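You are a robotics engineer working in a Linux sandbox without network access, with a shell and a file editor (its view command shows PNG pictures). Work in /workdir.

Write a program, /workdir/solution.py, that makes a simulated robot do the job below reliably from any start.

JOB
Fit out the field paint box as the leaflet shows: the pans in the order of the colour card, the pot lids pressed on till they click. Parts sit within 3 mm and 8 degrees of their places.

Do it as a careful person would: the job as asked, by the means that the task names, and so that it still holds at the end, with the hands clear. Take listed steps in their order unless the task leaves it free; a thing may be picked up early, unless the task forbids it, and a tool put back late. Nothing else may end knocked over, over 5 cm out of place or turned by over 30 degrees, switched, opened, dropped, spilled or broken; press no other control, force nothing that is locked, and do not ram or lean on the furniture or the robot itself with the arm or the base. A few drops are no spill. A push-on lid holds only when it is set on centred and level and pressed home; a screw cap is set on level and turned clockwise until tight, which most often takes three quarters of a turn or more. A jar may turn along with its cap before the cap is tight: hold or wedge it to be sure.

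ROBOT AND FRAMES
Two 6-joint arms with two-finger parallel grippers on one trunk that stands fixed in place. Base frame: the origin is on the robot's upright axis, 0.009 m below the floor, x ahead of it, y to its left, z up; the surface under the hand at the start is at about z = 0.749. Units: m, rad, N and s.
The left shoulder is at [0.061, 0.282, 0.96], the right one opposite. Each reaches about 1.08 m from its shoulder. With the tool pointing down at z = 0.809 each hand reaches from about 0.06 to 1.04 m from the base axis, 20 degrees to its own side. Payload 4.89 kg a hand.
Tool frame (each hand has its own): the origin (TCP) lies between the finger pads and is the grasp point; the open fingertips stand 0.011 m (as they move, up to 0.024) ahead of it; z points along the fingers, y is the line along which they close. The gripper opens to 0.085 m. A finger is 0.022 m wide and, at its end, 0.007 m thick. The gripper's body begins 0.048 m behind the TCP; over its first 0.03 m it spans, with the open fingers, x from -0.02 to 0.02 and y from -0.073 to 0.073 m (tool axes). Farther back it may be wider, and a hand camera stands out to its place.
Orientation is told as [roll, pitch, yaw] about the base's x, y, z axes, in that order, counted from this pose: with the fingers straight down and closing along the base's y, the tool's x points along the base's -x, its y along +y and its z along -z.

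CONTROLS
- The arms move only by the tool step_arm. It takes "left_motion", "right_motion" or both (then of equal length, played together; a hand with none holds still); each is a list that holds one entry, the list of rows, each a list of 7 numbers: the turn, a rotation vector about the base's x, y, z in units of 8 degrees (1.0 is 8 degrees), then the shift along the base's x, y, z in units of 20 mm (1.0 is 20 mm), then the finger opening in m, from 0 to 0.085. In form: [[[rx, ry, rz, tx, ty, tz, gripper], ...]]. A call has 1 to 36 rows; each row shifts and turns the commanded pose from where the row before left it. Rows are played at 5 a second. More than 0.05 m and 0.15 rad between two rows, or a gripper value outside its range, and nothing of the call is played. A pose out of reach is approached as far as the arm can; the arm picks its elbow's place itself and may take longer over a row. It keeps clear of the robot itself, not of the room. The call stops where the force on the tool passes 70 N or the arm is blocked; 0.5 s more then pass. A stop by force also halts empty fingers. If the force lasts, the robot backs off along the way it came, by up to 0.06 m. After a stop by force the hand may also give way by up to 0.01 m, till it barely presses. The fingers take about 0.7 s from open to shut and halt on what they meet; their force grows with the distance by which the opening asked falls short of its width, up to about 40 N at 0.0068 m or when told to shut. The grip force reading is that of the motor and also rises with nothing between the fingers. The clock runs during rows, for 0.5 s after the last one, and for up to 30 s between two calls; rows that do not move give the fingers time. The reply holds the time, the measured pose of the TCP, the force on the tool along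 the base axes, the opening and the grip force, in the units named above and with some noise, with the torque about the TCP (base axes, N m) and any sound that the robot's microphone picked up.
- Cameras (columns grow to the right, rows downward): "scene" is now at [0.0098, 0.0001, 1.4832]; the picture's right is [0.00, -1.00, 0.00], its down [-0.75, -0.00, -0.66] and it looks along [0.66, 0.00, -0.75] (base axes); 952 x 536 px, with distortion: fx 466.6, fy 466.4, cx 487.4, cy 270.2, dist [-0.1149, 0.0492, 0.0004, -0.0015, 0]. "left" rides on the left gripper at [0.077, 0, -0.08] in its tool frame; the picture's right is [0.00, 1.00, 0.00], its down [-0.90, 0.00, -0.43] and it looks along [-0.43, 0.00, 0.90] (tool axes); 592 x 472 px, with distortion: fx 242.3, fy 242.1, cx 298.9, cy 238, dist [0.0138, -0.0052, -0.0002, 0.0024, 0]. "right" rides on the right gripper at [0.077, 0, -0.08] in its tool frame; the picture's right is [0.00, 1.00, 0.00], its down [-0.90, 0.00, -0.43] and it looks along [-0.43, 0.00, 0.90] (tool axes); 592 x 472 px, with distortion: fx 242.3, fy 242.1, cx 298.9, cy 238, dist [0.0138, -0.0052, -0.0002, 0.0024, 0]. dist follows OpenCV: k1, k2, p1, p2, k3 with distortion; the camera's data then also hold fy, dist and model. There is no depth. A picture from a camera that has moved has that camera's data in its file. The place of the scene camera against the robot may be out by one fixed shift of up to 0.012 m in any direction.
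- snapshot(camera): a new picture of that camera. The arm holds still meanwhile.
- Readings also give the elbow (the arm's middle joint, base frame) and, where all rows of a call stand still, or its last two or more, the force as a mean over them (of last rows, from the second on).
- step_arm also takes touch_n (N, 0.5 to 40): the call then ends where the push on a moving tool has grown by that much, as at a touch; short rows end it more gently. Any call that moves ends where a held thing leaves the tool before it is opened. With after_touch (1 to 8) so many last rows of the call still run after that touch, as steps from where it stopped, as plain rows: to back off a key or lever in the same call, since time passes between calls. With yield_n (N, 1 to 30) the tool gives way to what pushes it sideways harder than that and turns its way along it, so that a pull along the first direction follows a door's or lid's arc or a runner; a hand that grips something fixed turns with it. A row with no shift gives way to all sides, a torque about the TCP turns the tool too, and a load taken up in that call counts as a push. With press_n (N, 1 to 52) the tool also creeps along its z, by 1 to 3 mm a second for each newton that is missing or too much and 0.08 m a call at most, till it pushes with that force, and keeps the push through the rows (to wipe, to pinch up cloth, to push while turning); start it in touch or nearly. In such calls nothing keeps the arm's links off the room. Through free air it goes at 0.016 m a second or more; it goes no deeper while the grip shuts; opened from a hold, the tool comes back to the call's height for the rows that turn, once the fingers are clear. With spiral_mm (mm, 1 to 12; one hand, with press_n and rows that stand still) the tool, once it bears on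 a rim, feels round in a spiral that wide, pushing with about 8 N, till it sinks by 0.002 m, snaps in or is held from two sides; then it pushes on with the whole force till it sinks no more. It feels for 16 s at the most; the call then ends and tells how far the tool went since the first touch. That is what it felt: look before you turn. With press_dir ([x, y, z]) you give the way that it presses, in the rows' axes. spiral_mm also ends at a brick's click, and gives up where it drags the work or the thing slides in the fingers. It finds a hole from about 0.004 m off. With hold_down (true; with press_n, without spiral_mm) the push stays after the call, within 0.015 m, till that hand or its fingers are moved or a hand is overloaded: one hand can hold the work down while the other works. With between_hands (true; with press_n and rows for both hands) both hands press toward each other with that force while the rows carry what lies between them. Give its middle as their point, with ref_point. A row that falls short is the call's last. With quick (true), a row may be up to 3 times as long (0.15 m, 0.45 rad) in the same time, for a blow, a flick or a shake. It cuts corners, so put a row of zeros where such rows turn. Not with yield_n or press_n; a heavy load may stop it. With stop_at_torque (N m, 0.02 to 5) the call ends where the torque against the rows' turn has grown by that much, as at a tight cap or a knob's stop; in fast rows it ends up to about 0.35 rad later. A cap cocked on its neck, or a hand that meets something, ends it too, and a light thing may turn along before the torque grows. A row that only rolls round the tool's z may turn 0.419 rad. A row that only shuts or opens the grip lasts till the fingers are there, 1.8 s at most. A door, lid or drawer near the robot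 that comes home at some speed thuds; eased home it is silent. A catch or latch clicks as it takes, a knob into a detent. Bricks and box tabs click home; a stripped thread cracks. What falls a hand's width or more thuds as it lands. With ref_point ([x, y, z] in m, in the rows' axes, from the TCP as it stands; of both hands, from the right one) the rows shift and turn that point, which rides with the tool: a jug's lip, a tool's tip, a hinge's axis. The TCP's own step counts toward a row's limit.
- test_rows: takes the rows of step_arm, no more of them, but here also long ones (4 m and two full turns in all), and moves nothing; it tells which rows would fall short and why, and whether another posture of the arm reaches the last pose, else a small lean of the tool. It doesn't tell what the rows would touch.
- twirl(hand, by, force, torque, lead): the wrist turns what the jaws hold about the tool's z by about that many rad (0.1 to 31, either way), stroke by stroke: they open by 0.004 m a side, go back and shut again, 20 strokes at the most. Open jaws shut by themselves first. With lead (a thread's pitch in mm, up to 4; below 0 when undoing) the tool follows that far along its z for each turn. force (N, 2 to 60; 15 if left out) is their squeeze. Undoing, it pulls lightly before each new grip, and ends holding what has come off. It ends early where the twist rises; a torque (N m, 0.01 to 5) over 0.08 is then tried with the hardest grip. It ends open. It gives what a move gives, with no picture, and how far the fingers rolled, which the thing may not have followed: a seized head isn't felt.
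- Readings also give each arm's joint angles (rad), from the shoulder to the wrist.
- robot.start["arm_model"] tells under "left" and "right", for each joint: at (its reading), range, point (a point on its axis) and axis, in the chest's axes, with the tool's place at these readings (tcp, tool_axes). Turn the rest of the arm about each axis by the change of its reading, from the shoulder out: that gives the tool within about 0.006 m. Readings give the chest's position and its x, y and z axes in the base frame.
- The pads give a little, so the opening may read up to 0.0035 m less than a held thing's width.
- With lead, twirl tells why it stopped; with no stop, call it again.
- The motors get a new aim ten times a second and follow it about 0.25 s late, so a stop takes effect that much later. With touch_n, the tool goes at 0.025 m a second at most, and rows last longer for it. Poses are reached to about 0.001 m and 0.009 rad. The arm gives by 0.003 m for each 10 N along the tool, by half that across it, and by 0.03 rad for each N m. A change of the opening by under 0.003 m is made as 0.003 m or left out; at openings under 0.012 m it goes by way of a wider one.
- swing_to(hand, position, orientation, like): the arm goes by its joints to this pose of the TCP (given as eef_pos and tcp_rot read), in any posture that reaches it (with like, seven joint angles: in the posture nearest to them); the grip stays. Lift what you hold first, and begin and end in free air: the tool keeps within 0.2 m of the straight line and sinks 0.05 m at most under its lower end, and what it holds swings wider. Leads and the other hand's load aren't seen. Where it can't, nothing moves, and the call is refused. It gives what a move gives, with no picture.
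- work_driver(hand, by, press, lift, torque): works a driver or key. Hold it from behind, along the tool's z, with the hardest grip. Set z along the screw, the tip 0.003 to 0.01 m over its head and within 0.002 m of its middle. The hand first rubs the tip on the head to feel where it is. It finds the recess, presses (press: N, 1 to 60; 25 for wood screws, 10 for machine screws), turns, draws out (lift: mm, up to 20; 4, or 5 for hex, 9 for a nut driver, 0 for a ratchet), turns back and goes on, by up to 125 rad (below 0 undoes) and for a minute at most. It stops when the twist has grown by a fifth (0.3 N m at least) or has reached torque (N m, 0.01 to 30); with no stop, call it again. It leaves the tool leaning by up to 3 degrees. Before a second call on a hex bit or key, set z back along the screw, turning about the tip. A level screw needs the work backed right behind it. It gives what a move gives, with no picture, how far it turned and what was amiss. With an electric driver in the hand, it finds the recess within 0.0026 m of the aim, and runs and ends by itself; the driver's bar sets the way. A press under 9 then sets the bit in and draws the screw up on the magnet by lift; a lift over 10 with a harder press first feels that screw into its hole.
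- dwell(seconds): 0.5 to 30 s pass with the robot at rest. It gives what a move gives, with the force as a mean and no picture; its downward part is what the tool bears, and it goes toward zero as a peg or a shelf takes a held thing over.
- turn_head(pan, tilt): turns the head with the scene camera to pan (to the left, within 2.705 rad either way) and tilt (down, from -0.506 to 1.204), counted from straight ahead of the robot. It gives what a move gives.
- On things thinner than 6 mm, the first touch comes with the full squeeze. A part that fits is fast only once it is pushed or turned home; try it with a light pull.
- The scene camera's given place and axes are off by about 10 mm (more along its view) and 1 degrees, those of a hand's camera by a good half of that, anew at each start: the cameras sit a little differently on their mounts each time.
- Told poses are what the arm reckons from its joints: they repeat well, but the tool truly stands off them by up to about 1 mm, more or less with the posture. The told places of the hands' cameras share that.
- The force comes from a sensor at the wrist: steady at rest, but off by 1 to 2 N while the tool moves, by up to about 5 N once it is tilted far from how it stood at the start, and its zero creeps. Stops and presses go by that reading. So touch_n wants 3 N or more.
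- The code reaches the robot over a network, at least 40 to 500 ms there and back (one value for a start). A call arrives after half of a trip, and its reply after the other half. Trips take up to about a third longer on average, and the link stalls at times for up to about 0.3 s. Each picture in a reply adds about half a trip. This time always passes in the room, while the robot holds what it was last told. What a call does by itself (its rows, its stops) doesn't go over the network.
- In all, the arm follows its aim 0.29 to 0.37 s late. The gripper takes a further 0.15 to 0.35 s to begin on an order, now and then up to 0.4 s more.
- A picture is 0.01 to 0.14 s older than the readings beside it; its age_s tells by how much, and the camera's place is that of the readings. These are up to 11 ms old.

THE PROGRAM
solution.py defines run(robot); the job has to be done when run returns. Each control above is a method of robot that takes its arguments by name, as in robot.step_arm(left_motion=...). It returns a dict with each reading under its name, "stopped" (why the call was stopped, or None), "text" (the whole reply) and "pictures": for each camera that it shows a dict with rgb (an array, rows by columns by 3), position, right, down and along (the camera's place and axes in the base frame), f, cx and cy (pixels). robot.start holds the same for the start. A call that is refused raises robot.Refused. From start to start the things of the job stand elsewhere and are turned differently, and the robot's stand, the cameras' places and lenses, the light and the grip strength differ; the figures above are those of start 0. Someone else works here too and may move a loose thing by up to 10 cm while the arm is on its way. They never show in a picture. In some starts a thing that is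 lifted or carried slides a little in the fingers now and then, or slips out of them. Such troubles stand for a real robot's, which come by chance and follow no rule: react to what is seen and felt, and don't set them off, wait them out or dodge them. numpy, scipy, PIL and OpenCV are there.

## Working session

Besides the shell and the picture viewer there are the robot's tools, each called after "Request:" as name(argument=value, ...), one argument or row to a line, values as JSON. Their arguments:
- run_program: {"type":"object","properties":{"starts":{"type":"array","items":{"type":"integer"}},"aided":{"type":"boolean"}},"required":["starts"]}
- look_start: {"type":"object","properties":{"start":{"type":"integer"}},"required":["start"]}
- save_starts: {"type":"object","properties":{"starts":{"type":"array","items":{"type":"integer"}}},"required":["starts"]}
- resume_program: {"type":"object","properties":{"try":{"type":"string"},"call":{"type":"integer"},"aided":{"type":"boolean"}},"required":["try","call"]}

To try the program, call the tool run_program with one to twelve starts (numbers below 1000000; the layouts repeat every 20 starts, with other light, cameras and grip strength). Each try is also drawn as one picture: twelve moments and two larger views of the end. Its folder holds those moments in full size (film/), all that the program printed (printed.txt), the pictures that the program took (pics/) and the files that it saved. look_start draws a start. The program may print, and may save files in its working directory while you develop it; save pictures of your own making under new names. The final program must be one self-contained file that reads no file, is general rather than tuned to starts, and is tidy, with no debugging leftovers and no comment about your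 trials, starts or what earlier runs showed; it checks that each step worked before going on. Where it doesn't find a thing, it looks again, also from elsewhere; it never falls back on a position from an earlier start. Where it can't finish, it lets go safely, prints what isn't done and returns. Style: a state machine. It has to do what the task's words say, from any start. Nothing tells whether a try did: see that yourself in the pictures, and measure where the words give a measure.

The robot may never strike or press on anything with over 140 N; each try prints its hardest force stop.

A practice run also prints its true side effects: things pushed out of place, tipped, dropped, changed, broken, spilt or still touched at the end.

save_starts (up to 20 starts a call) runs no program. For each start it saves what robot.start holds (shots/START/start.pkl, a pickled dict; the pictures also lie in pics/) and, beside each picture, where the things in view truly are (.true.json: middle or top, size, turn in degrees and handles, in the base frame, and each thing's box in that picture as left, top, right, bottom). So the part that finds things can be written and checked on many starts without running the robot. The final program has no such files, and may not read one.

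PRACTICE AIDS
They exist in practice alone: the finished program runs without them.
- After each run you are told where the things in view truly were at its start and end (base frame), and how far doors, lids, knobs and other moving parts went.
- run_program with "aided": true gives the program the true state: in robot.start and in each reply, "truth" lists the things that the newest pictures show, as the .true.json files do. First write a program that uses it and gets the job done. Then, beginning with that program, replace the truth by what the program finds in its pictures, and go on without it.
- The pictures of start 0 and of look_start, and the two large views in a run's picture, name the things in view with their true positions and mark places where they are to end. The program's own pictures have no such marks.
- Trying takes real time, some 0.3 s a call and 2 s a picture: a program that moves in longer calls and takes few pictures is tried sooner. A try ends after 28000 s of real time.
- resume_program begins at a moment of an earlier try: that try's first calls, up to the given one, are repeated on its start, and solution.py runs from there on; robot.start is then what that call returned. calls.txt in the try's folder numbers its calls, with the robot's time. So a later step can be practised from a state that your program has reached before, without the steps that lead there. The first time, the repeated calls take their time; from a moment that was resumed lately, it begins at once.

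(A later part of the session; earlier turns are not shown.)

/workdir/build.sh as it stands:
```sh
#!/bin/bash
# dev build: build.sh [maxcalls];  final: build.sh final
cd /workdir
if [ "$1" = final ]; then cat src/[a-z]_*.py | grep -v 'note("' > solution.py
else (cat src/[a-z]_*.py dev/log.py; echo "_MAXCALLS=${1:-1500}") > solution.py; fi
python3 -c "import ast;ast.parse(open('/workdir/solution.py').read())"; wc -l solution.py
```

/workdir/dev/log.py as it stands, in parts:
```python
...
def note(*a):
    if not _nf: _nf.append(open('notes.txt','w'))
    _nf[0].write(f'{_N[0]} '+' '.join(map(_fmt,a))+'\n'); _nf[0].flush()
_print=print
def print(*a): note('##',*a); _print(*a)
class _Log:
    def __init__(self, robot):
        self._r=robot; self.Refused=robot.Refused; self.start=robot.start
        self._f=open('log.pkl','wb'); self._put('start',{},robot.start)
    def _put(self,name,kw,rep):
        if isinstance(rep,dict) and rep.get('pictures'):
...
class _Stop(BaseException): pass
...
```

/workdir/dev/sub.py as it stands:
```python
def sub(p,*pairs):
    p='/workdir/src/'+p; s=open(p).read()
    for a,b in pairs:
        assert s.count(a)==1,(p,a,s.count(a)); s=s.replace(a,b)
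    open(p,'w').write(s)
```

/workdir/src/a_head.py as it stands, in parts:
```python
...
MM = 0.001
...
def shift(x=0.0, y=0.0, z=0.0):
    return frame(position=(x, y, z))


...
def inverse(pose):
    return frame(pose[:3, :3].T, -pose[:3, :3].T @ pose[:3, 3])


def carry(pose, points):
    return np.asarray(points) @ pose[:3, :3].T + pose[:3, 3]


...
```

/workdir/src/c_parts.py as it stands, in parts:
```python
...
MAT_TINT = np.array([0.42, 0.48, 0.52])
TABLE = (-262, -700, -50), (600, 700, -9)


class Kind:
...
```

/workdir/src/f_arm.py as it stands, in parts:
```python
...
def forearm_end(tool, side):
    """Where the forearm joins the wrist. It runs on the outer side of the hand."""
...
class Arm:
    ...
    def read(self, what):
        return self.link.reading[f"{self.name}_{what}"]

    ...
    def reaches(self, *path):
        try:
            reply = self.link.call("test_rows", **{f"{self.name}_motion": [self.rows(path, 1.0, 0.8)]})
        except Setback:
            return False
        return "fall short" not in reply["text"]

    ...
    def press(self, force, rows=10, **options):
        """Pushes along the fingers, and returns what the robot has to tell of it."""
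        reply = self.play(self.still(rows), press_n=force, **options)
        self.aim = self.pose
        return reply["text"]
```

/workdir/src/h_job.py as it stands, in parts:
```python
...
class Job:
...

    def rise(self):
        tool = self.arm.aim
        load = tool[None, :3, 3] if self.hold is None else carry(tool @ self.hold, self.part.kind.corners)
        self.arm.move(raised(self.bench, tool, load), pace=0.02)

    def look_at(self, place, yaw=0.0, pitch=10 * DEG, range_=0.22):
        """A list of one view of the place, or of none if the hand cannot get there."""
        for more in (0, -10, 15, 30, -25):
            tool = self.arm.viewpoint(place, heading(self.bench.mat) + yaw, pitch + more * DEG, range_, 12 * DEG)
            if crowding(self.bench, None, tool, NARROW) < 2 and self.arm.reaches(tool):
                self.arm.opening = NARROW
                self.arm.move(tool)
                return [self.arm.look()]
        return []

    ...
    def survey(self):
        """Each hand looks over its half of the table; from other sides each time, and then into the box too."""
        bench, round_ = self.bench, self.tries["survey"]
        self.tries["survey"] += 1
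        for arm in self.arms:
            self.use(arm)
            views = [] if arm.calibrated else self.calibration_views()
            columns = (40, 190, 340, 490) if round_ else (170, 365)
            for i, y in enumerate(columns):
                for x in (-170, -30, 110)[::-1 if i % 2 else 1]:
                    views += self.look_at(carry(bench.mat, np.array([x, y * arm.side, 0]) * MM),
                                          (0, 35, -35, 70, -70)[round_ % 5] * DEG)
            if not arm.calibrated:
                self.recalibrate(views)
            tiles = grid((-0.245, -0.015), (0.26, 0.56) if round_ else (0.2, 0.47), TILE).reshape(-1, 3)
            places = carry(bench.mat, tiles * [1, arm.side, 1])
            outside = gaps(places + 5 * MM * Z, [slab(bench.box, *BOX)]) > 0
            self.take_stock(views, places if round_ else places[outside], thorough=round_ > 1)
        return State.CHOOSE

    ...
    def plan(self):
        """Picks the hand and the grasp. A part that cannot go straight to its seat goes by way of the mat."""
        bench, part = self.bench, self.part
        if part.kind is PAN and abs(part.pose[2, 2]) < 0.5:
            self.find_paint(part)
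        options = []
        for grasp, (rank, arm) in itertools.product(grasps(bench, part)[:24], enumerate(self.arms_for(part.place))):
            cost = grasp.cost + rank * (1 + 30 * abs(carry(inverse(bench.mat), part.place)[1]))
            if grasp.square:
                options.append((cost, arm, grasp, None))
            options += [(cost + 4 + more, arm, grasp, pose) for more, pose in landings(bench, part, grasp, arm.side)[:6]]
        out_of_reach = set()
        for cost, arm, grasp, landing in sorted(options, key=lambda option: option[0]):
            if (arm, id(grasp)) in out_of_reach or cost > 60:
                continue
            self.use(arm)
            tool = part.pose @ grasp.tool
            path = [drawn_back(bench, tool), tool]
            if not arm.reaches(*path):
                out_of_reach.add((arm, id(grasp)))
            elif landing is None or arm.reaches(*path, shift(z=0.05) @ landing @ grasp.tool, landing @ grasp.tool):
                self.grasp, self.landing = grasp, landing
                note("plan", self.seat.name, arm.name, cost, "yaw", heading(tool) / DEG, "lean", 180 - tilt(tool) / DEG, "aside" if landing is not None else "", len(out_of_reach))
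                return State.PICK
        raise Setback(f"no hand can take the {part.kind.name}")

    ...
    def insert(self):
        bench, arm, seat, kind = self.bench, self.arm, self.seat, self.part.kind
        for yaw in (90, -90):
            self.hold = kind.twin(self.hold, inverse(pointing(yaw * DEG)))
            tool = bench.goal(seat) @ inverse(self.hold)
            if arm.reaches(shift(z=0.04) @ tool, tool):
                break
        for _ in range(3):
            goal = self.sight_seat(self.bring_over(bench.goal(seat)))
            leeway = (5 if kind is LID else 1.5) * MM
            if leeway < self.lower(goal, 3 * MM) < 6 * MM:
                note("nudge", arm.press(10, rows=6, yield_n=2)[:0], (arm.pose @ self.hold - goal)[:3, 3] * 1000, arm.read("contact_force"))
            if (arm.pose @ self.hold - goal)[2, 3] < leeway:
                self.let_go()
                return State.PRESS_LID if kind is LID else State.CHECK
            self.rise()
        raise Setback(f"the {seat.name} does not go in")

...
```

View /workdir/start0/pics/000_scene.png

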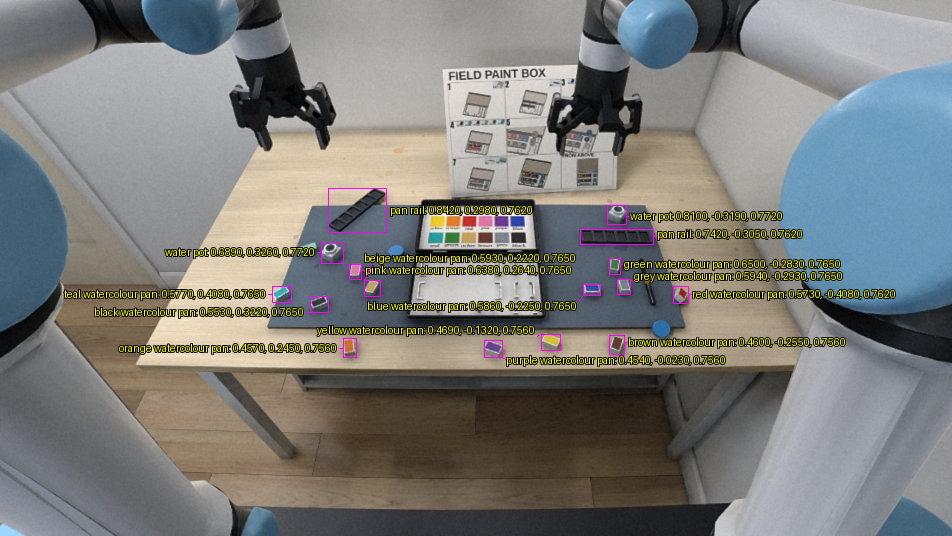

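```bash
cd /workdir && ls runs/012_start8 runs/012_start8/film; cat runs/012_start8/notes.txt | head -80; head -30 runs/012_start8/calls.txt
```

```text
runs/012_start8:
calls.txt
film
film.png
log.pkl
notes.txt
pics
printed.txt
solution.py
states.pkl

runs/012_start8/film:
00_0s.png
01_27s.png
02_67s.png
03_99s.png
04_128s.png
05_159s.png
06_211s.png
07_274s.png
08_360s.png
09_457s.png
10_581s.png
11_690s.png
36 calibrated 0.17 [531.77 9.12 757.48] -2.20
36 found rail 0.94 [207.08 267.99 -2.22] 0.00
36 found lid 1.00 [145.10 390.34 -1.60] 0.00
36 found eraser 0.98 [75.17 422.22 -7.30] 0.00
36 found pot 0.93 [82.02 194.80 7.88] 0.00
36 found pan 0.80 [3.26 353.55 0.70] 180.00
36 found pan 0.78 [-144.80 -23.44 -7.84] 180.00
36 found pan 0.75 [-143.22 59.26 -8.84] 180.00
70 calibrated 0.22 [531.94 10.10 758.00] -2.19
70 found rail 0.96 [166.30 -370.48 -2.39] 0.00
70 found lid 1.00 [-90.23 -259.28 -2.05] 0.00
70 found brush 0.93 [9.99 -355.26 -0.91] 0.00
70 found pot 0.91 [151.29 -230.32 8.02] 0.00
70 found pan 0.82 [-78.17 -323.55 0.91] 180.00
70 found pan 0.82 [-130.00 -127.85 -8.40] 180.00
70 found pan 0.81 [-82.82 -386.33 1.50] 180.00
72 plan far rail left 0.22 yaw 75.50 lean 0.00  0
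74 pre 0.95 [-0.09 -0.22 -0.04] 0.31
76 gripped -0.30 17.50 [0.20 -0.50 0.80] [-0.18 0.55 0.33]
80 in hand 0.94 [0.25 0.41 -0.46 -0.01 -0.25 -0.06]
80 seat 1.00 [-0.53 -0.80 -0.21] -0.09
82 lowered [-0.10 -0.60 0.20] [-1.10 -1.40 0.30] stopped in row 10 (left hand): the force on the tool changed by as much as was asked; the commanded pose now lies on the row's line, as far along as the tool got
85 seat 0.99 [-0.24 -0.61 -0.26] -0.06
85 check 0.91 [0.10 -0.34 -0.11 0.06 -0.24 0.03]
87 plan near rail right 0.03 yaw -46.04 lean 0.00  0
89 pre 0.93 [0.27 0.12 -0.12] 0.12
91 gripped -0.30 17.30 [-0.90 -0.50 0.40] [-0.31 -0.04 -0.24]
95 in hand 0.94 [-0.40 0.20 -0.66 -0.10 0.13 -0.07]
95 seat 1.00 [0.13 0.27 0.38] -0.06
97 lowered [0.10 0.35 3.06] [-1.40 -0.10 -0.20] stopped in row 8 (right hand): the force on the tool changed by as much as was asked; the commanded pose now lies on the row's line, as far along as the tool got
98 nudge  [-0.41 0.59 -0.54] [-3.20 -2.00 9.60]
101 seat 1.00 [0.28 0.40 0.50] -0.06
101 check 0.91 [-0.11 0.23 -0.33 -0.06 -0.21 -0.03]
138 found pan 0.94 [-144.66 -21.66 -7.65] 180.00
138 found pan 0.80 [-75.30 246.57 2.35] 180.00
138 found pan 0.77 [-136.99 148.50 -7.74] 180.00
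138 found pan 0.75 [-84.86 318.27 2.24] 180.00
175 found pan 0.79 [-147.62 -220.30 -7.91] 180.00
212 found pan 0.82 [-144.39 -21.93 -7.45] 180.00
212 found pan 0.81 [324.67 70.97 -7.88] 180.00
212 found pan 0.77 [304.01 37.91 -5.45] 90.00
242 ## SURVEY: the right arm stopped in row 5 (right hand): the arm was blocked (forearm on something outside); the commanded pose is now the measured one
280 found pan 0.77 [-92.43 -32.02 13.28] 88.54
280 found pan 0.77 [-142.43 56.83 -8.42] 180.00
317 found pan 0.79 [12.77 -301.59 1.66] 180.00
317 found pan 0.78 [-85.46 -387.62 0.23] 164.51
317 found pan 0.75 [33.07 -236.24 1.08] 180.00
354 found pan 0.85 [323.88 68.18 -8.01] 180.00
384 ## SURVEY: the right arm stopped in row 4 (right hand): the arm was blocked (forearm on something outside); the commanded pose is now the measured one
388 plan pan 1 of the card left 15.64 yaw -63.96 lean 35.00 aside 0
390 pre 0.90 [-0.80 -0.79 0.08] 0.85
392 gripped 0.20 20.70 [0.70 -2.30 -1.60] [-0.01 -1.45 0.60]
395 in hand 0.68 [-0.58 0.55 -0.01 0.36 -1.03 0.43]
397 lowered [0.28 -0.17 0.78] [-1.60 2.30 1.40] stopped in row 13 (left hand): the force on the tool changed by as much as was asked; the commanded pose now lies on the row's line, as far along as the tool got
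405 aside 0.93 [-0.13 0.56 0.06]
411 paint [[0.00 83.87] [0.80 84.76]] [90.00 90.00]
413 plan pan 1 of the card left 7.31 yaw -92.15 lean 55.00 aside 0
415 pre 1.00 [0.18 -0.79 0.01] 1.02
417 gripped -0.30 16.50 [-2.00 1.50 1.50] [-0.67 -0.23 -0.26]
420 in hand 0.82 [-0.69 0.13 0.51 -0.10 -0.27 -0.24]
422 lowered [0.13 0.55 -0.25] [-1.40 0.00 0.40] stopped in row 12 (left hand): the force on the tool changed by as much as was asked; the commanded pose now lies on the row's line, as far along as the tool got
430 aside 0.51 [0.14 0.33 0.47]
430 ## SET_ASIDE: the pan did not stay as it was put down
443 found pan 0.76 [83.87 264.61 2.80] 180.00
445 plan pan 1 of the card left 15.17 yaw -20.30 lean 55.00 aside 0
447 pre 0.68 [2.52 -0.15 0.04] 0.23
449 gripped 0.20 21.00 [1.90 0.20 2.60] [0.28 -0.33 0.61]
452 in hand 0.82 [-0.50 0.13 1.25 0.14 15.50 -0.11]
454 lowered [0.58 -0.15 3.08] [-1.50 1.60 2.10] stopped in row 10 (left hand): the force on the tool changed by as much as was asked; the commanded pose now lies on the row's line, as far along as the tool got
462 aside 0.19 [-2.35 3.69 0.00]
462 ## SET_ASIDE: the pan did not stay as it was put down
475 found pan 0.85 [-84.37 319.35 1.17] 174.75
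478 plan pan 1 of the card right 15.32 yaw 17.05 lean 55.00 aside 0
480 pre 0.68 [2.54 0.65 0.00] 3.24
481 ## cut
481 ## real 661 cpu 262
1 2.1 s step_arm
2 4.1 s step_arm
3 4.2 s snapshot
4 4.5 s test_rows
5 7.7 s step_arm
6 7.8 s snapshot
7 8.1 s test_rows
8 10.9 s step_arm
9 11.0 s snapshot
10 11.2 s test_rows
11 14.2 s step_arm
12 14.3 s snapshot
13 14.6 s test_rows
14 20.3 s step_arm
15 20.4 s snapshot
16 20.7 s test_rows
17 23.6 s step_arm
18 23.9 s snapshot
19 24.1 s test_rows
20 27.1 s step_arm
21 27.2 s snapshot
22 27.4 s test_rows
23 29.4 s step_arm
24 29.5 s snapshot
25 29.7 s test_rows
26 31.7 s step_arm
27 31.8 s snapshot
28 32.0 s test_rows
29 34.2 s step_arm
30 34.3 s snapshot
```

```bash
cd /workdir && python3 -c "
import cv2,numpy as np
ims=[cv2.resize(cv2.imread(f'shots/{i}/pics/000_scene.png'),(476,268),interpolation=cv2.INTER_AREA) for i in range(20)]
for i,im in enumerate(ims): cv2.putText(im,str(i),(5,20),0,.7,(0,255,255),2)
cv2.imwrite('tmp/a.png',np.vstack([np.hstack(ims[i:i+4]) for i in range(0,20,4)]))"
```

```text
(no output)
```

View /workdir/tmp/a.png

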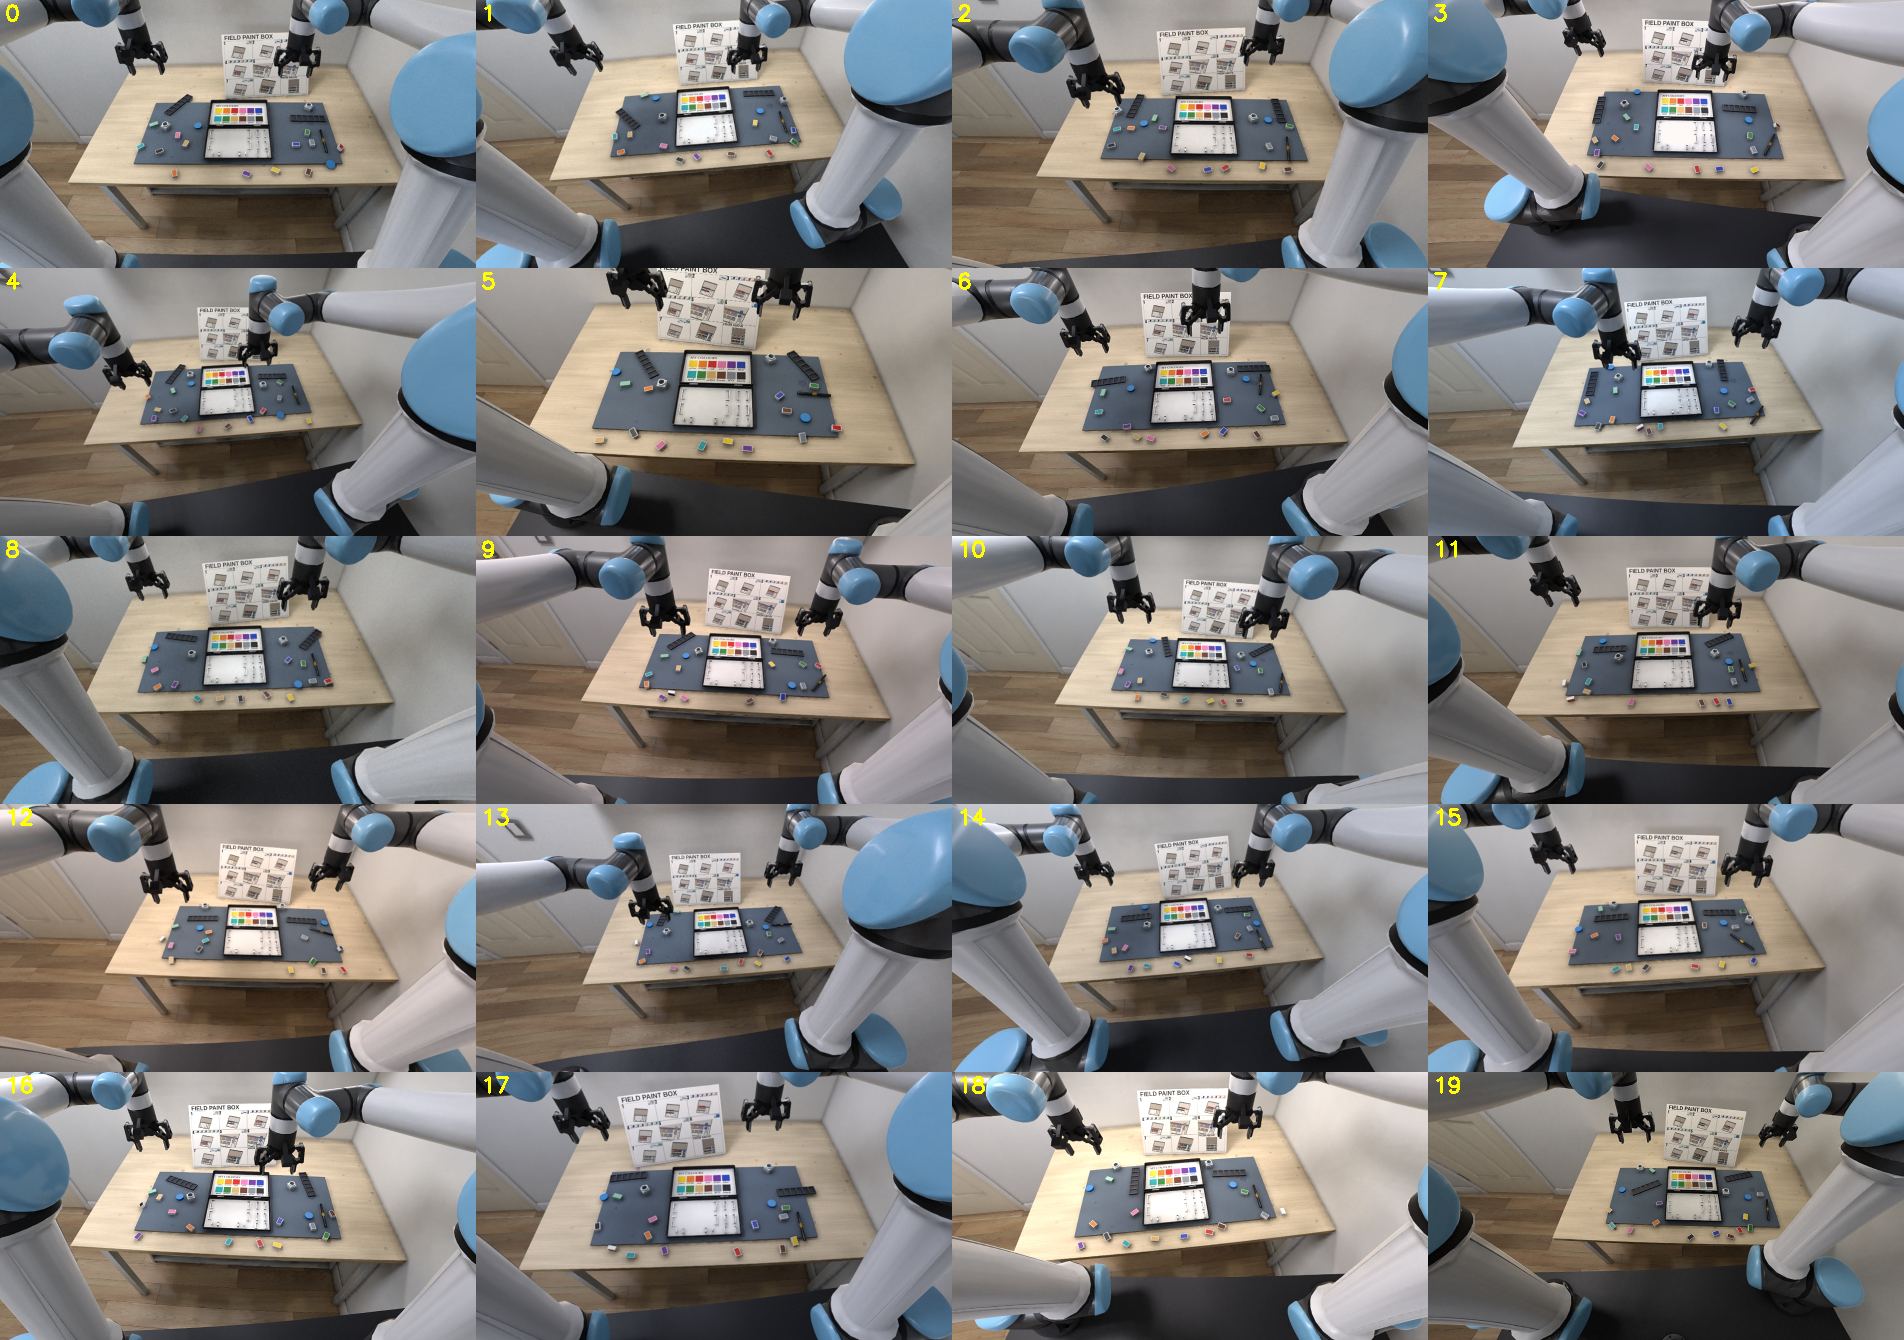

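```bash
cd /workdir/dev && python3 - <<'E'
from sub import sub
sub('h_job.py',
('''    def rise(self):''','''    def can_go(self, *path):
        """Whether the arm in use reaches these poses, with its forearm staying over the table."""
        ends = carry(inverse(self.bench.mat), [forearm_end(tool, self.arm.side) for tool in path])
        return abs(ends[:, 1]).max() < ELBOW_ROOM and self.arm.reaches(*path)

    def rise(self):'''),
('< 2 and self.arm.reaches(tool):','< 2 and self.can_go(tool):'),
('(40, 190, 340, 490)','(30, 160, 290, 420)'),
('if not arm.reaches(*path):','if not self.can_go(*path):'),
('or arm.reaches(*path, shift','or self.can_go(*path, shift'),
('if arm.reaches(shift(z=0.04) @ tool, tool):','if self.can_go(shift(z=0.04) @ tool, tool):'),
('''                note("nudge", arm.press(10, rows=6, yield_n=2)[:0], ''','''                arm.press(10, rows=6, yield_n=2)
                note("nudge", '''))
sub('c_parts.py',('''TABLE = (-262, -700, -50), (600, 700, -9)
''','''TABLE = (-262, -700, -50), (600, 700, -9)
ELBOW_ROOM = 555 * MM  # to either side of the mat's middle
'''))
s=open('log.py').read()
s=s.replace("def print(*a): note('##',*a); _print(*a)","_SB=[0]\ndef print(*a):\n    note('##',*a); _print(*a)\n    if str(a[0]).split(':')[0].isupper():\n        _SB[0]+=1\n        if _SB[0]>_MAXSETBACKS: raise _Stop()")
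open('log.py','w').write(s)
s=open('../build.sh').read()
s=s.replace('echo "_MAXCALLS=${1:-1500}"','echo "_MAXCALLS=${1:-1500}; _MAXSETBACKS=${2:-6}"')
open('../build.sh','w').write(s)
E
cd .. && ./build.sh 800 5
```

```text
1458 solution.py
```

Request:
run_program(
  starts=[2,8],
)

```text
start 2: the program ran to its end; ended at 1312 s after 751 calls; force stops 0; side effects: paints eraser is still touched; picture: runs/013_start2/film.png
truly, at the start (base frame, m): pan rail middle [0.829, 0.197, 0.759], turned 165.0 degrees; pan rail middle [0.73, -0.468, 0.759], turned -5.0 degrees; yellow watercolour pan middle [0.44, -0.307, 0.753], turned 65.0 degrees; orange watercolour pan middle [0.677, 0.203, 0.762], turned 171.0 degrees; red watercolour pan middle [0.447, -0.164, 0.753], turned -153.0 degrees; pink watercolour pan middle [0.465, 0.038, 0.753], turned 139.0 degrees; purple watercolour pan middle [0.665, 0.068, 0.762], turned -9.0 degrees; blue watercolour pan middle [0.445, -0.097, 0.753], turned -169.0 degrees; teal watercolour pan middle [0.676, 0.264, 0.762], turned -166.0 degrees; green watercolour pan middle [0.621, -0.48, 0.762], turned -23.0 degrees; beige watercolour pan middle [0.524, 0.149, 0.762], turned -111.0 degrees; brown watercolour pan middle [0.414, -0.399, 0.753], turned -176.0 degrees; grey watercolour pan middle [0.523, -0.357, 0.762], turned -83.0 degrees; black watercolour pan middle [0.588, 0.276, 0.762], turned -165.0 degrees; water pot middle [0.789, 0.275, 0.769], turned -140.0 degrees; water pot middle [0.683, -0.331, 0.769], turned -72.0 degrees
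truly, at the end (base frame, m): pan rail middle [0.642, -0.073, 0.765], turned -96.0 degrees; pan rail middle [0.581, -0.066, 0.765], turned 84.0 degrees; yellow watercolour pan middle [0.649, -0.008, 0.771], turned 84.0 degrees; orange watercolour pan middle [0.646, -0.034, 0.771], turned -96.0 degrees; red watercolour pan middle [0.643, -0.06, 0.771], turned -96.0 degrees; pink watercolour pan middle [0.64, -0.086, 0.771], turned -96.0 degrees; purple watercolour pan middle [0.637, -0.112, 0.771], turned 83.0 degrees; blue watercolour pan middle [0.634, -0.137, 0.771], turned -96.0 degrees; teal watercolour pan middle [0.588, -0.002, 0.771], turned -96.0 degrees; green watercolour pan middle [0.586, -0.028, 0.771], turned 84.0 degrees; beige watercolour pan middle [0.583, -0.053, 0.771], turned -96.0 degrees; brown watercolour pan middle [0.58, -0.079, 0.771], turned -96.0 degrees; grey watercolour pan middle [0.576, -0.105, 0.771], turned 84.0 degrees; black watercolour pan middle [0.574, -0.131, 0.771], turned -96.0 degrees; water pot middle [0.566, -0.195, 0.775], turned -96.0 degrees; water pot middle [0.627, -0.202, 0.775], turned -6.0 degrees
PICK: the fingers do not hold the pan
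CHECK: the pan 7 of the card does not sit right
PRESS_LID: the lid did not click
RECOVER: the right arm stopped in row 3 (right hand): the held thing left the tool; the commanded pose is now the measured one
INSERT: the lid of the far pot does not go in
INSERT: the eraser does not go in
cut
real 1185 cpu 482

start 8: the program ran to its end; ended at 1224 s after 749 calls; force stops 0; side effects: none; picture: runs/013_start8/film.png
truly, at the start (base frame, m): pan rail middle [0.749, 0.268, 0.755], turned 75.0 degrees; pan rail middle [0.683, -0.368, 0.755], turned 134.0 degrees; yellow watercolour pan middle [0.376, -0.205, 0.749], turned 107.0 degrees; orange watercolour pan middle [0.459, 0.332, 0.758], turned 33.0 degrees; red watercolour pan middle [0.433, -0.375, 0.758], turned -164.0 degrees; pink watercolour pan middle [0.548, 0.36, 0.758], turned -153.0 degrees; purple watercolour pan middle [0.466, 0.259, 0.758], turned -110.0 degrees; blue watercolour pan middle [0.556, -0.229, 0.758], turned 46.0 degrees; teal watercolour pan middle [0.4, 0.163, 0.749], turned -37.0 degrees; green watercolour pan middle [0.531, -0.292, 0.758], turned -95.0 degrees; beige watercolour pan middle [0.392, 0.073, 0.749], turned -172.0 degrees; brown watercolour pan middle [0.397, -0.112, 0.749], turned 120.0 degrees; grey watercolour pan middle [0.439, -0.31, 0.758], turned 4.0 degrees; black watercolour pan middle [0.385, -0.008, 0.749], turned 93.0 degrees; water pot middle [0.621, 0.2, 0.765], turned -99.0 degrees; water pot middle [0.674, -0.227, 0.765], turned -157.0 degrees
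truly, at the end (base frame, m): pan rail middle [0.579, 0.04, 0.761], turned 88.0 degrees; pan rail middle [0.518, 0.043, 0.761], turned -92.0 degrees; yellow watercolour pan middle [0.581, 0.105, 0.767], turned -92.0 degrees; orange watercolour pan middle [0.58, 0.079, 0.767], turned 88.0 degrees; red watercolour pan middle [0.579, 0.053, 0.767], turned -92.0 degrees; pink watercolour pan middle [0.578, 0.027, 0.767], turned -92.0 degrees; purple watercolour pan middle [0.577, 0.001, 0.767], turned -92.0 degrees; blue watercolour pan middle [0.576, -0.025, 0.767], turned 88.0 degrees; teal watercolour pan middle [0.521, 0.107, 0.767], turned 88.0 degrees; green watercolour pan middle [0.519, 0.081, 0.767], turned -92.0 degrees; beige watercolour pan middle [0.519, 0.055, 0.767], turned -92.0 degrees; brown watercolour pan middle [0.518, 0.029, 0.767], turned -92.0 degrees; grey watercolour pan middle [0.516, 0.003, 0.767], turned 87.0 degrees; black watercolour pan middle [0.515, -0.023, 0.767], turned -92.0 degrees; water pot middle [0.513, -0.086, 0.771], turned -2.0 degrees; water pot middle [0.574, -0.089, 0.771], turned -2.0 degrees
INSERT: the fingers do not hold the pot
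PRESS_LID: the lid did not click
SEARCH: the right arm stopped in row 3 (right hand): the held thing left the tool; the commanded pose is now the measured one
INSERT: the place of the lid of the far pot is not where it was
INSERT: the fingers do not hold the eraser
Not done: lid of the far pot, lid of the near pot
real 1038 cpu 371
```

```bash
cd /workdir && sed 's/stopped in row.*/STOP/' runs/013_start2/notes.txt | cut -c1-260
```

```text
37 calibrated 0.23 [591.96 -101.26 761.79] -6.34
37 found rail 0.94 [202.16 322.75 -2.33] 0.00
37 found pan 0.99 [-95.56 240.53 0.84] 0.00
37 found pan 0.99 [-142.33 124.00 -7.50] 0.00
37 found pan 0.99 [53.17 175.82 0.89] 0.00
37 found lid 0.98 [82.28 261.68 -1.93] 0.00
37 found pan 0.98 [-45.77 373.98 0.65] 0.00
37 found pan 0.96 [50.17 311.81 0.77] 0.00
37 found eraser 0.95 [111.42 217.85 1.08] 0.00
37 found pan 0.95 [-146.44 -12.44 -7.39] 0.00
37 found pan 0.92 [43.23 372.02 0.50] 0.00
37 found pot 0.87 [154.25 395.63 7.71] 0.00
71 calibrated 0.29 [592.02 -101.34 761.48] -6.39
71 found rail 0.94 [177.26 -349.09 -2.10] 0.00
71 found lid 1.00 [110.24 -286.07 -1.52] 0.00
71 found pan 1.00 [70.48 -373.36 0.97] 0.00
71 found pan 0.99 [-144.80 -316.00 -8.00] 0.00
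71 found pan 0.98 [-40.73 -262.18 1.18] 0.00
71 found pan 0.98 [-128.21 -221.09 -8.05] 0.00
71 found pan 0.97 [-137.34 -79.18 -7.40] 0.00
71 found pot 0.89 [115.18 -218.11 8.12] 0.00
71 found brush 0.88 [-46.59 -338.77 -0.07] 0.00
73 plan far rail left 0.00 yaw -15.02 lean 0.00  0
75 pre 0.90 [0.25 -0.02 -0.21] 0.17
77 gripped -0.30 22.60 [-0.80 -0.30 0.10] [-0.47 -0.38 0.10]
81 in hand 0.95 [0.15 0.13 0.02 -0.05 -0.14 -0.07]
81 seat 1.00 [-0.09 -0.01 0.07] 0.07
83 lowered [0.53 -0.40 1.28] [-0.10 -0.20 0.30] STOP
86 seat 0.98 [-0.14 0.17 0.11] 0.07
86 check 0.93 [0.29 -0.27 -0.16 -0.00 0.23 -0.13]
88 plan near rail right 0.00 yaw -5.42 lean 0.00  0
90 pre 0.93 [0.18 0.21 -0.35] 0.12
92 gripped -0.30 22.20 [-0.20 0.00 0.70] [-0.32 -0.03 -0.18]
96 in hand 0.91 [-0.70 0.26 -0.08 -0.09 -0.27 0.21]
96 seat 1.00 [0.25 -0.28 -0.20] 0.06
98 lowered [0.17 0.50 -0.07] [-0.20 0.20 0.80] STOP
101 seat 1.00 [0.32 0.04 -0.06] -0.05
101 check 0.90 [0.22 -0.46 -0.17 -0.02 0.02 -0.01]
102 plan pan 1 of the card right 1.42 yaw 65.14 lean 0.00  0
104 pre 0.97 [0.32 -0.35 -0.00] 0.14
106 gripped -0.10 21.70 [-0.20 -0.20 0.30] [-0.03 -0.17 0.38]
110 in hand 0.98 [-0.71 0.11 0.73 0.02 -1.56 0.04]
110 seat 0.94 [0.22 -0.12 -0.15] 0.06
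112 lowered [0.22 0.25 -1.05] [-0.90 -0.60 3.30] None
115 seat 0.98 [-0.10 -0.00 -0.16] 0.00
115 check 0.97 [0.34 -0.59 -0.19 -1.78 -0.08 -0.16]
117 plan pan 2 of the card left 0.00 yaw -9.19 lean 0.00  0
119 pre 1.00 [0.16 -0.07 0.01] 0.06
121 gripped -0.10 22.50 [-0.70 0.10 0.50] [0.20 0.06 -0.27]
125 in hand 0.96 [-0.67 0.53 0.67 0.04 -1.87 0.09]
125 seat 0.95 [-0.47 -0.03 -0.09] 0.13
127 lowered [0.25 0.38 -0.89] [-1.60 0.90 4.50] None
130 seat 0.98 [-0.18 0.11 -0.15] 0.10
130 check 0.99 [0.12 -0.63 0.07 0.18 0.23 0.19]
132 plan pan 3 of the card right 0.00 yaw 26.55 lean 0.00  0
134 pre 0.98 [-0.09 -0.04 -0.01] 0.06
136 gripped -0.10 22.70 [-0.80 -0.40 0.50] [0.57 -0.23 -0.27]
140 in hand 0.97 [-0.48 0.15 0.74 -0.00 -0.93 0.12]
140 seat 0.93 [0.15 -0.39 -0.18] -0.00
142 lowered [0.26 0.19 -0.27] [-0.40 -0.20 1.20] STOP
145 seat 0.95 [-0.11 -0.05 -0.23] -0.01
145 check 0.97 [0.24 -0.42 0.01 0.37 0.08 0.08]
147 plan pan 4 of the card left 0.02 yaw -41.39 lean 0.00  0
149 pre 0.99 [0.03 0.37 -0.01] 0.08
151 gripped -0.10 22.40 [-0.60 -0.20 0.70] [0.38 -0.67 -0.18]
155 in hand 0.83 [-0.46 0.04 0.46 0.00 -0.21 0.04]
155 seat 0.99 [-0.02 -0.03 0.00] 0.08
157 lowered [0.40 -0.26 -0.06] [-0.70 1.20 4.40] None
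160 seat 0.94 [-0.10 0.03 -0.04] 0.12
160 check 1.00 [0.36 -0.57 0.06 0.09 -0.08 0.02]
161 plan pan 5 of the card left 0.00 yaw -9.24 lean 0.00  0
163 pre 0.99 [0.14 -0.14 0.01] 0.10
165 gripped -0.10 22.60 [-0.60 0.10 0.90] [0.23 -0.68 -0.48]
169 in hand 0.85 [-0.57 0.13 0.29 -0.02 -0.11 0.20]
169 seat 0.97 [-0.09 0.11 -0.05] 0.11
171 lowered [-0.03 -0.09 -0.55] [-0.30 0.40 1.50] STOP
174 seat 0.97 [-0.17 0.03 -0.05] 0.10
174 check 1.00 [-0.24 -0.44 -0.00 -0.13 -0.04 -0.25]
176 plan pan 6 of the card right 0.00 yaw 11.32 lean 0.00  0
178 pre 0.98 [-0.51 -0.24 -0.04] 0.30
180 gripped -4.20 0.10 [-0.60 -0.20 0.10] [0.26 0.30 -0.46]
180 ## PICK: the fingers do not hold the pan
194 found pan 0.99 [-148.00 -80.54 -8.03] 0.00
195 plan pan 6 of the card right 0.00 yaw 12.61 lean 0.00  0
197 pre 0.99 [0.24 0.48 -0.00] 0.26
199 gripped -0.10 22.30 [-0.70 0.20 0.10] [-0.12 -0.17 -0.24]
203 in hand 0.97 [-0.47 -0.10 0.54 0.02 -0.86 -0.10]
203 seat 0.72 [0.47 -0.29 -0.02] 0.13
205 lowered [0.05 0.55 -0.87] [-0.70 -0.80 4.60] None
208 seat 0.95 [0.27 -0.50 -0.02] 0.25
208 check 0.97 [-0.39 -0.33 -0.06 0.20 -0.10 -0.13]
210 plan pan 7 of the card left 0.00 yaw 13.43 lean 0.00  0
212 pre 1.00 [0.28 0.11 0.02] 0.20
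214 gripped -0.10 22.00 [-0.20 -0.40 1.30] [0.02 0.47 -0.41]
218 in hand 0.92 [-0.59 0.52 0.22 0.04 -0.94 0.10]
218 seat 0.93 [0.03 0.15 -0.20] 0.06
220 lowered [-0.01 0.09 -0.90] [-1.00 0.60 1.50] STOP
223 seat 0.97 [0.15 0.30 -0.06] 0.04
223 check 0.99 [0.13 1.01 0.78 7.78 -0.07 -0.11]
223 ## CHECK: the pan 7 of the card does not sit right
351 found pan 0.77 [293.61 62.47 -2.09] 138.40
538 plan pan 8 of the card right 0.00 yaw -22.59 lean 0.00  0
540 pre 1.00 [-0.05 0.38 0.03] 0.32
542 gripped -0.10 22.50 [0.60 0.40 0.00] [0.03 -0.36 -0.28]
546 in hand 0.82 [-0.85 0.26 0.24 0.09 -0.98 -0.30]
546 seat 0.93 [0.20 0.02 -0.21] -0.01
548 lowered [0.65 0.14 -0.74] [0.70 1.10 0.20] STOP
551 seat 0.89 [0.28 -0.13 -0.31] -0.08
551 check 0.97 [0.31 -0.45 0.07 0.42 0.32 0.20]
553 plan pan 9 of the card left 0.16 yaw 69.76 lean 0.00  0
555 pre 0.99 [-0.17 0.38 0.01] 0.38
557 gripped -0.10 22.70 [-0.70 0.30 1.30] [-0.17 0.06 -0.34]
561 in hand 0.91 [-0.93 0.49 0.61 -0.05 -0.24 0.44]
561 seat 0.85 [0.04 -0.01 -0.07] 0.07
563 lowered [0.47 0.36 1.00] [0.00 0.20 0.70] STOP
566 seat 0.86 [0.04 0.30 0.03] 0.09
566 check 0.98 [0.01 -0.31 0.14 -0.02 -0.06 0.11]
568 plan pan 10 of the card right 0.00 yaw 3.21 lean 0.00  0
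570 pre 1.00 [0.28 0.30 0.01] 0.24
572 gripped -0.10 21.80 [0.70 0.50 0.70] [0.07 0.06 -0.09]
576 in hand 0.97 [0.10 0.10 0.37 0.03 0.23 -0.12]
576 seat 0.78 [0.32 -0.27 -0.12] -0.11
578 lowered [0.78 -0.47 -0.64] [0.00 0.70 4.70] None
581 seat 0.82 [0.29 -0.28 -0.11] -0.02
581 check 0.97 [0.45 -0.43 -0.01 0.52 -0.08 0.10]
582 plan pan 11 of the card right 0.33 yaw -83.06 lean 0.00  0
584 pre 1.00 [0.36 0.44 0.01] 0.12
586 gripped -0.10 21.80 [0.80 0.80 0.60] [0.86 -0.48 0.32]
590 in hand 0.95 [-0.40 0.32 0.40 0.00 -0.19 0.16]
590 seat 0.71 [0.31 0.08 -0.08] 0.28
592 lowered [-0.31 -0.03 -0.62] [0.40 0.70 1.40] STOP
595 seat 0.73 [0.29 -0.10 -0.02] 0.01
595 check 0.97 [-0.21 -0.43 0.06 0.40 -0.09 0.09]
597 plan pan 12 of the card left 0.00 yaw 15.31 lean 0.00  0
599 pre 1.00 [0.40 -0.07 0.02] 0.07
601 gripped -0.10 21.90 [-0.30 0.20 1.30] [-0.25 -0.51 0.34]
605 in hand 0.89 [-0.90 0.32 0.47 0.02 -0.22 0.07]
605 seat 0.66 [0.12 0.21 0.01] -0.21
607 lowered [0.14 0.54 -1.20] [0.00 1.30 1.50] STOP
610 seat 0.56 [0.24 0.09 -0.01] 0.25
610 check 0.99 [-0.03 -0.51 0.15 0.55 -0.03 -0.29]
612 plan far pot right 0.00 yaw 18.27 lean 0.00  0
614 pre 0.82 [-0.09 0.34 -0.06] 0.19
616 gripped 0.00 22.70 [0.40 0.80 0.70] [-0.22 -0.12 -0.63]
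620 in hand 0.81 [-0.36 0.22 0.28 -0.05 0.05 0.13]
620 seat 0.94 [0.13 -0.28 -0.01] 0.02
622 lowered [0.32 -0.14 -0.11] [0.50 0.60 1.00] STOP
625 seat 0.97 [-0.10 -0.28 0.07] 0.02
625 check 0.71 [0.15 -0.71 -0.06 -1.91 1.09 0.12]
627 plan near pot left 0.02 yaw 40.53 lean 0.00  0
629 pre 0.83 [0.16 0.19 -0.00] 0.58
631 gripped 0.00 23.30 [0.10 0.10 1.60] [0.09 0.38 -0.39]
635 in hand 0.80 [-0.43 0.09 0.09 0.14 0.36 -0.06]
635 seat 0.99 [-0.04 -0.01 -0.05] -0.02
637 lowered [-0.07 0.05 -0.32] [-1.10 1.00 5.30] None
640 seat 0.99 [0.08 0.07 -0.07] -0.02
640 check 0.81 [-0.28 -0.32 -0.04 -0.93 0.05 -0.11]
642 plan lid of the far pot right 0.00 yaw -0.11 lean 0.00  0
644 pre 0.98 [0.02 0.22 -0.03] 1.56
646 gripped 1.00 24.10 [0.80 0.60 0.80] [0.13 -0.02 -0.31]
650 in hand 0.82 [-0.60 0.02 0.12 0.05 1.35 0.00]
650 seat 0.71 [0.36 -0.39 -0.00] 1.20
652 lowered [0.57 0.21 0.05] [0.60 1.00 1.40] STOP
656 lid touch [-0.06 0.37 0.57] [0.80 1.00 1.40]
657 press 20 [0.54 0.27 0.17] t: 1128.8
left_eef_pos: [0.4999, 0.2787, 1.0123]
left_tcp_rot: [0.002, -0.003, -0.009]
left_contact_force: [-0.6, -0.4, 1.4]
left_mean force: [-0.74, -0.35, 1.31]
left_wrist_torque: [0.05, -0.11, -0.01]
left_gripper_width: 0.0136
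left_gripper_force: 0.1
left_joint angles: [0.017, -0.066, 0.0, 1.976, 1.913, 1.573, 0.01]
left_elbow: [0.032, 0.414, 1.384]
right_eef_pos: [0.6279, -0.2024, 0.8181]
right_tcp_rot: [-0.003, -0.003, 1.489]
right_contact_force: [-1.7, 1.7, 18.9]
right_mean force: [-1.97, 0.4, 17.72]
right_wrist_torque: [-0.14, 0.19, 0.0]
right_gripper_width: 0.0133
right_gripper_force: 0.9
right_joint angles: [0.143, 0.513, 0.0, 1.82, 2.339, 1.567, -1.346]
right_elbow: [0.2661, -0.383, 1.3301]
right joints allow a turn about the tool's z of: [4.363, -1.571]
chest position: [-0.0005, 0.0001, 0.96]
chest axes: [[1.0, 0.0, 0.0004], [0.0, 1.0, -0.0001], [-0.0004, 0.0001, 1.0]]
head pan, tilt: [-0.086, 0.866]
658 press 35 [0.84 0.77 -1.53] t: 1131.6
left_eef_pos: [0.4993, 0.2788, 1.0124]
left_tcp_rot: [0.002, -0.003, -0.009]
left_contact_force: [-0.7, -0.1, 1.5]
left_mean force: [-0.77, -0.37, 1.31]
left_wrist_torque: [0.02, -0.12, -0.01]
left_gripper_width: 0.0136
left_gripper_force: 0.1
left_joint angles: [0.017, -0.066, 0.0, 1.976, 1.913, 1.573, 0.01]
left_elbow: [0.032, 0.414, 1.384]
right_eef_pos: [0.6282, -0.2019, 0.8164]
right_tcp_rot: [-0.002, 0.0, 1.487]
right_contact_force: [-6.9, -0.6, 34.0]
right_mean force: [-6.74, -1.03, 33.01]
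right_wrist_torque: [-0.19, 0.36, -0.01]
right_gripper_width: 0.0119
right_gripper_force: 6.9
right_joint angles: [0.145, 0.52, 0.0, 1.815, 2.335, 1.571, -1.344]
right_elbow: [0.268, -0.383, 1.3289]
right joints allow a turn about the tool's z of: [4.363, -1.571]
chest position: [-0.0009, 0.0002, 0.96]
chest axes: [[1.0, 0.0, 0.0009], [0.0, 1.0, -0.0002], [-0.0009, 0.0002, 1.0]]
head pan, tilt: [-0.086, 0.866]
heard: snap
659 press 52 [0.94 0.97 -1.83] t: 1134.5
left_eef_pos: [0.499, 0.2789, 1.0125]
left_tcp_rot: [0.002, -0.005, -0.009]
left_contact_force: [-0.6, -0.6, 1.0]
left_mean force: [-0.77, -0.4, 1.35]
left_wrist_torque: [0.08, -0.11, -0.01]
left_gripper_width: 0.0136
left_gripper_force: 0.0
left_joint angles: [0.017, -0.066, 0.0, 1.976, 1.913, 1.573, 0.01]
left_elbow: [0.032, 0.414, 1.384]
right_eef_pos: [0.6283, -0.2017, 0.8161]
right_tcp_rot: [-0.005, -0.004, 1.489]
right_contact_force: [-11.0, -0.2, 53.7]
right_mean force: [-9.52, -0.13, 50.13]
right_wrist_torque: [-0.12, 0.49, -0.01]
right_gripper_width: 0.0119
right_gripper_force: 7.2
right_joint angles: [0.143, 0.52, 0.0, 1.819, 2.342, 1.569, -1.344]
right_elbow: [0.268, -0.383, 1.3289]
right joints allow a turn about the tool's z of: [4.363, -1.571]
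chest position: [-0.0012, 0.0003, 0.96]
chest axes: [[1.0, 0.0, 0.0013], [0.0, 1.0, -0.0003], [-0.0013, 0.0003, 1.0]]
head pan, tilt: [-0.086, 0.866]
659 ## PRESS_LID: the lid did not click
660 ## RECOVER: the right arm STOP
675 plan lid of the far pot left 0.00 yaw -12.09 lean 0.00  0
677 pre 0.97 [0.50 -0.00 -0.07] 0.63
679 gripped 0.70 23.80 [-0.60 0.30 1.20] [-0.34 -0.13 -0.07]
683 in hand 0.79 [-0.58 -0.10 0.26 -0.08 -2.52 -0.02]
683 seat 0.91 [0.03 0.51 -0.01] 0.09
685 lowered [0.03 -0.05 8.63] [-0.80 0.10 2.60] STOP
688 in hand 0.85 [0.09 0.30 -0.53 -0.03 1.46 -0.01]
688 seat 0.60 [0.15 0.83 0.02] -0.11
690 lowered [0.36 -0.14 9.25] [-1.00 0.60 3.20] STOP
693 in hand 0.77 [0.21 -0.11 -0.52 0.00 1.72 -0.01]
693 seat 0.56 [0.03 0.46 0.01] 0.65
695 lowered [0.65 -0.21 9.80] [-1.20 0.30 3.00] STOP
696 ## INSERT: the lid of the far pot does not go in
712 plan brush right 0.00 yaw -15.51 lean 0.00  0
714 pre 0.72 [0.24 -0.30 -0.13] 0.46
716 gripped 0.20 21.80 [0.30 0.30 0.50] [0.94 -0.18 -0.28]
720 in hand 0.72 [-0.58 0.24 0.10 -0.00 0.67 -0.36]
720 seat 1.00 [0.53 -0.46 -0.26] 0.09
722 lowered [0.46 0.17 1.46] [1.30 0.40 1.70] STOP
725 seat 0.99 [0.29 -0.54 -0.39] 0.10
725 check 0.84 [0.31 0.16 0.53 -0.38 0.00 -0.20]
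727 plan eraser left 0.20 yaw 73.48 lean 0.00  0
729 pre 0.96 [-0.20 -0.14 -0.06] 0.24
731 gripped -1.30 15.90 [-1.00 0.60 1.40] [0.15 -0.12 0.06]
735 in hand 0.79 [0.48 -0.93 -0.39 -0.13 7.83 0.12]
735 seat 0.83 [0.42 -0.10 0.09] 0.10
737 lowered [-0.51 0.22 2.86] [-0.80 1.00 0.70] STOP
738 nudge [-0.70 -0.03 1.87] [-2.60 2.80 8.10]
741 in hand 0.77 [-0.39 -0.51 -0.71 -0.01 -1.63 0.08]
741 seat 0.77 [0.25 -0.24 0.06] 0.14
743 lowered [-0.42 -0.03 2.98] [-1.10 -0.90 1.70] STOP
744 nudge [-0.32 -0.33 1.78] [-2.40 0.00 7.10]
747 in hand 0.80 [0.52 0.17 -0.28 -0.04 -0.23 -0.05]
747 seat 0.83 [0.48 0.08 0.08] 0.10
749 lowered [-0.48 -0.41 3.48] [-1.40 0.40 1.30] STOP
750 nudge [-0.83 -0.23 2.78] [-4.90 0.50 8.90]
751 ## INSERT: the eraser does not go in
751 ## cut
751 ## real 1185 cpu 482
```

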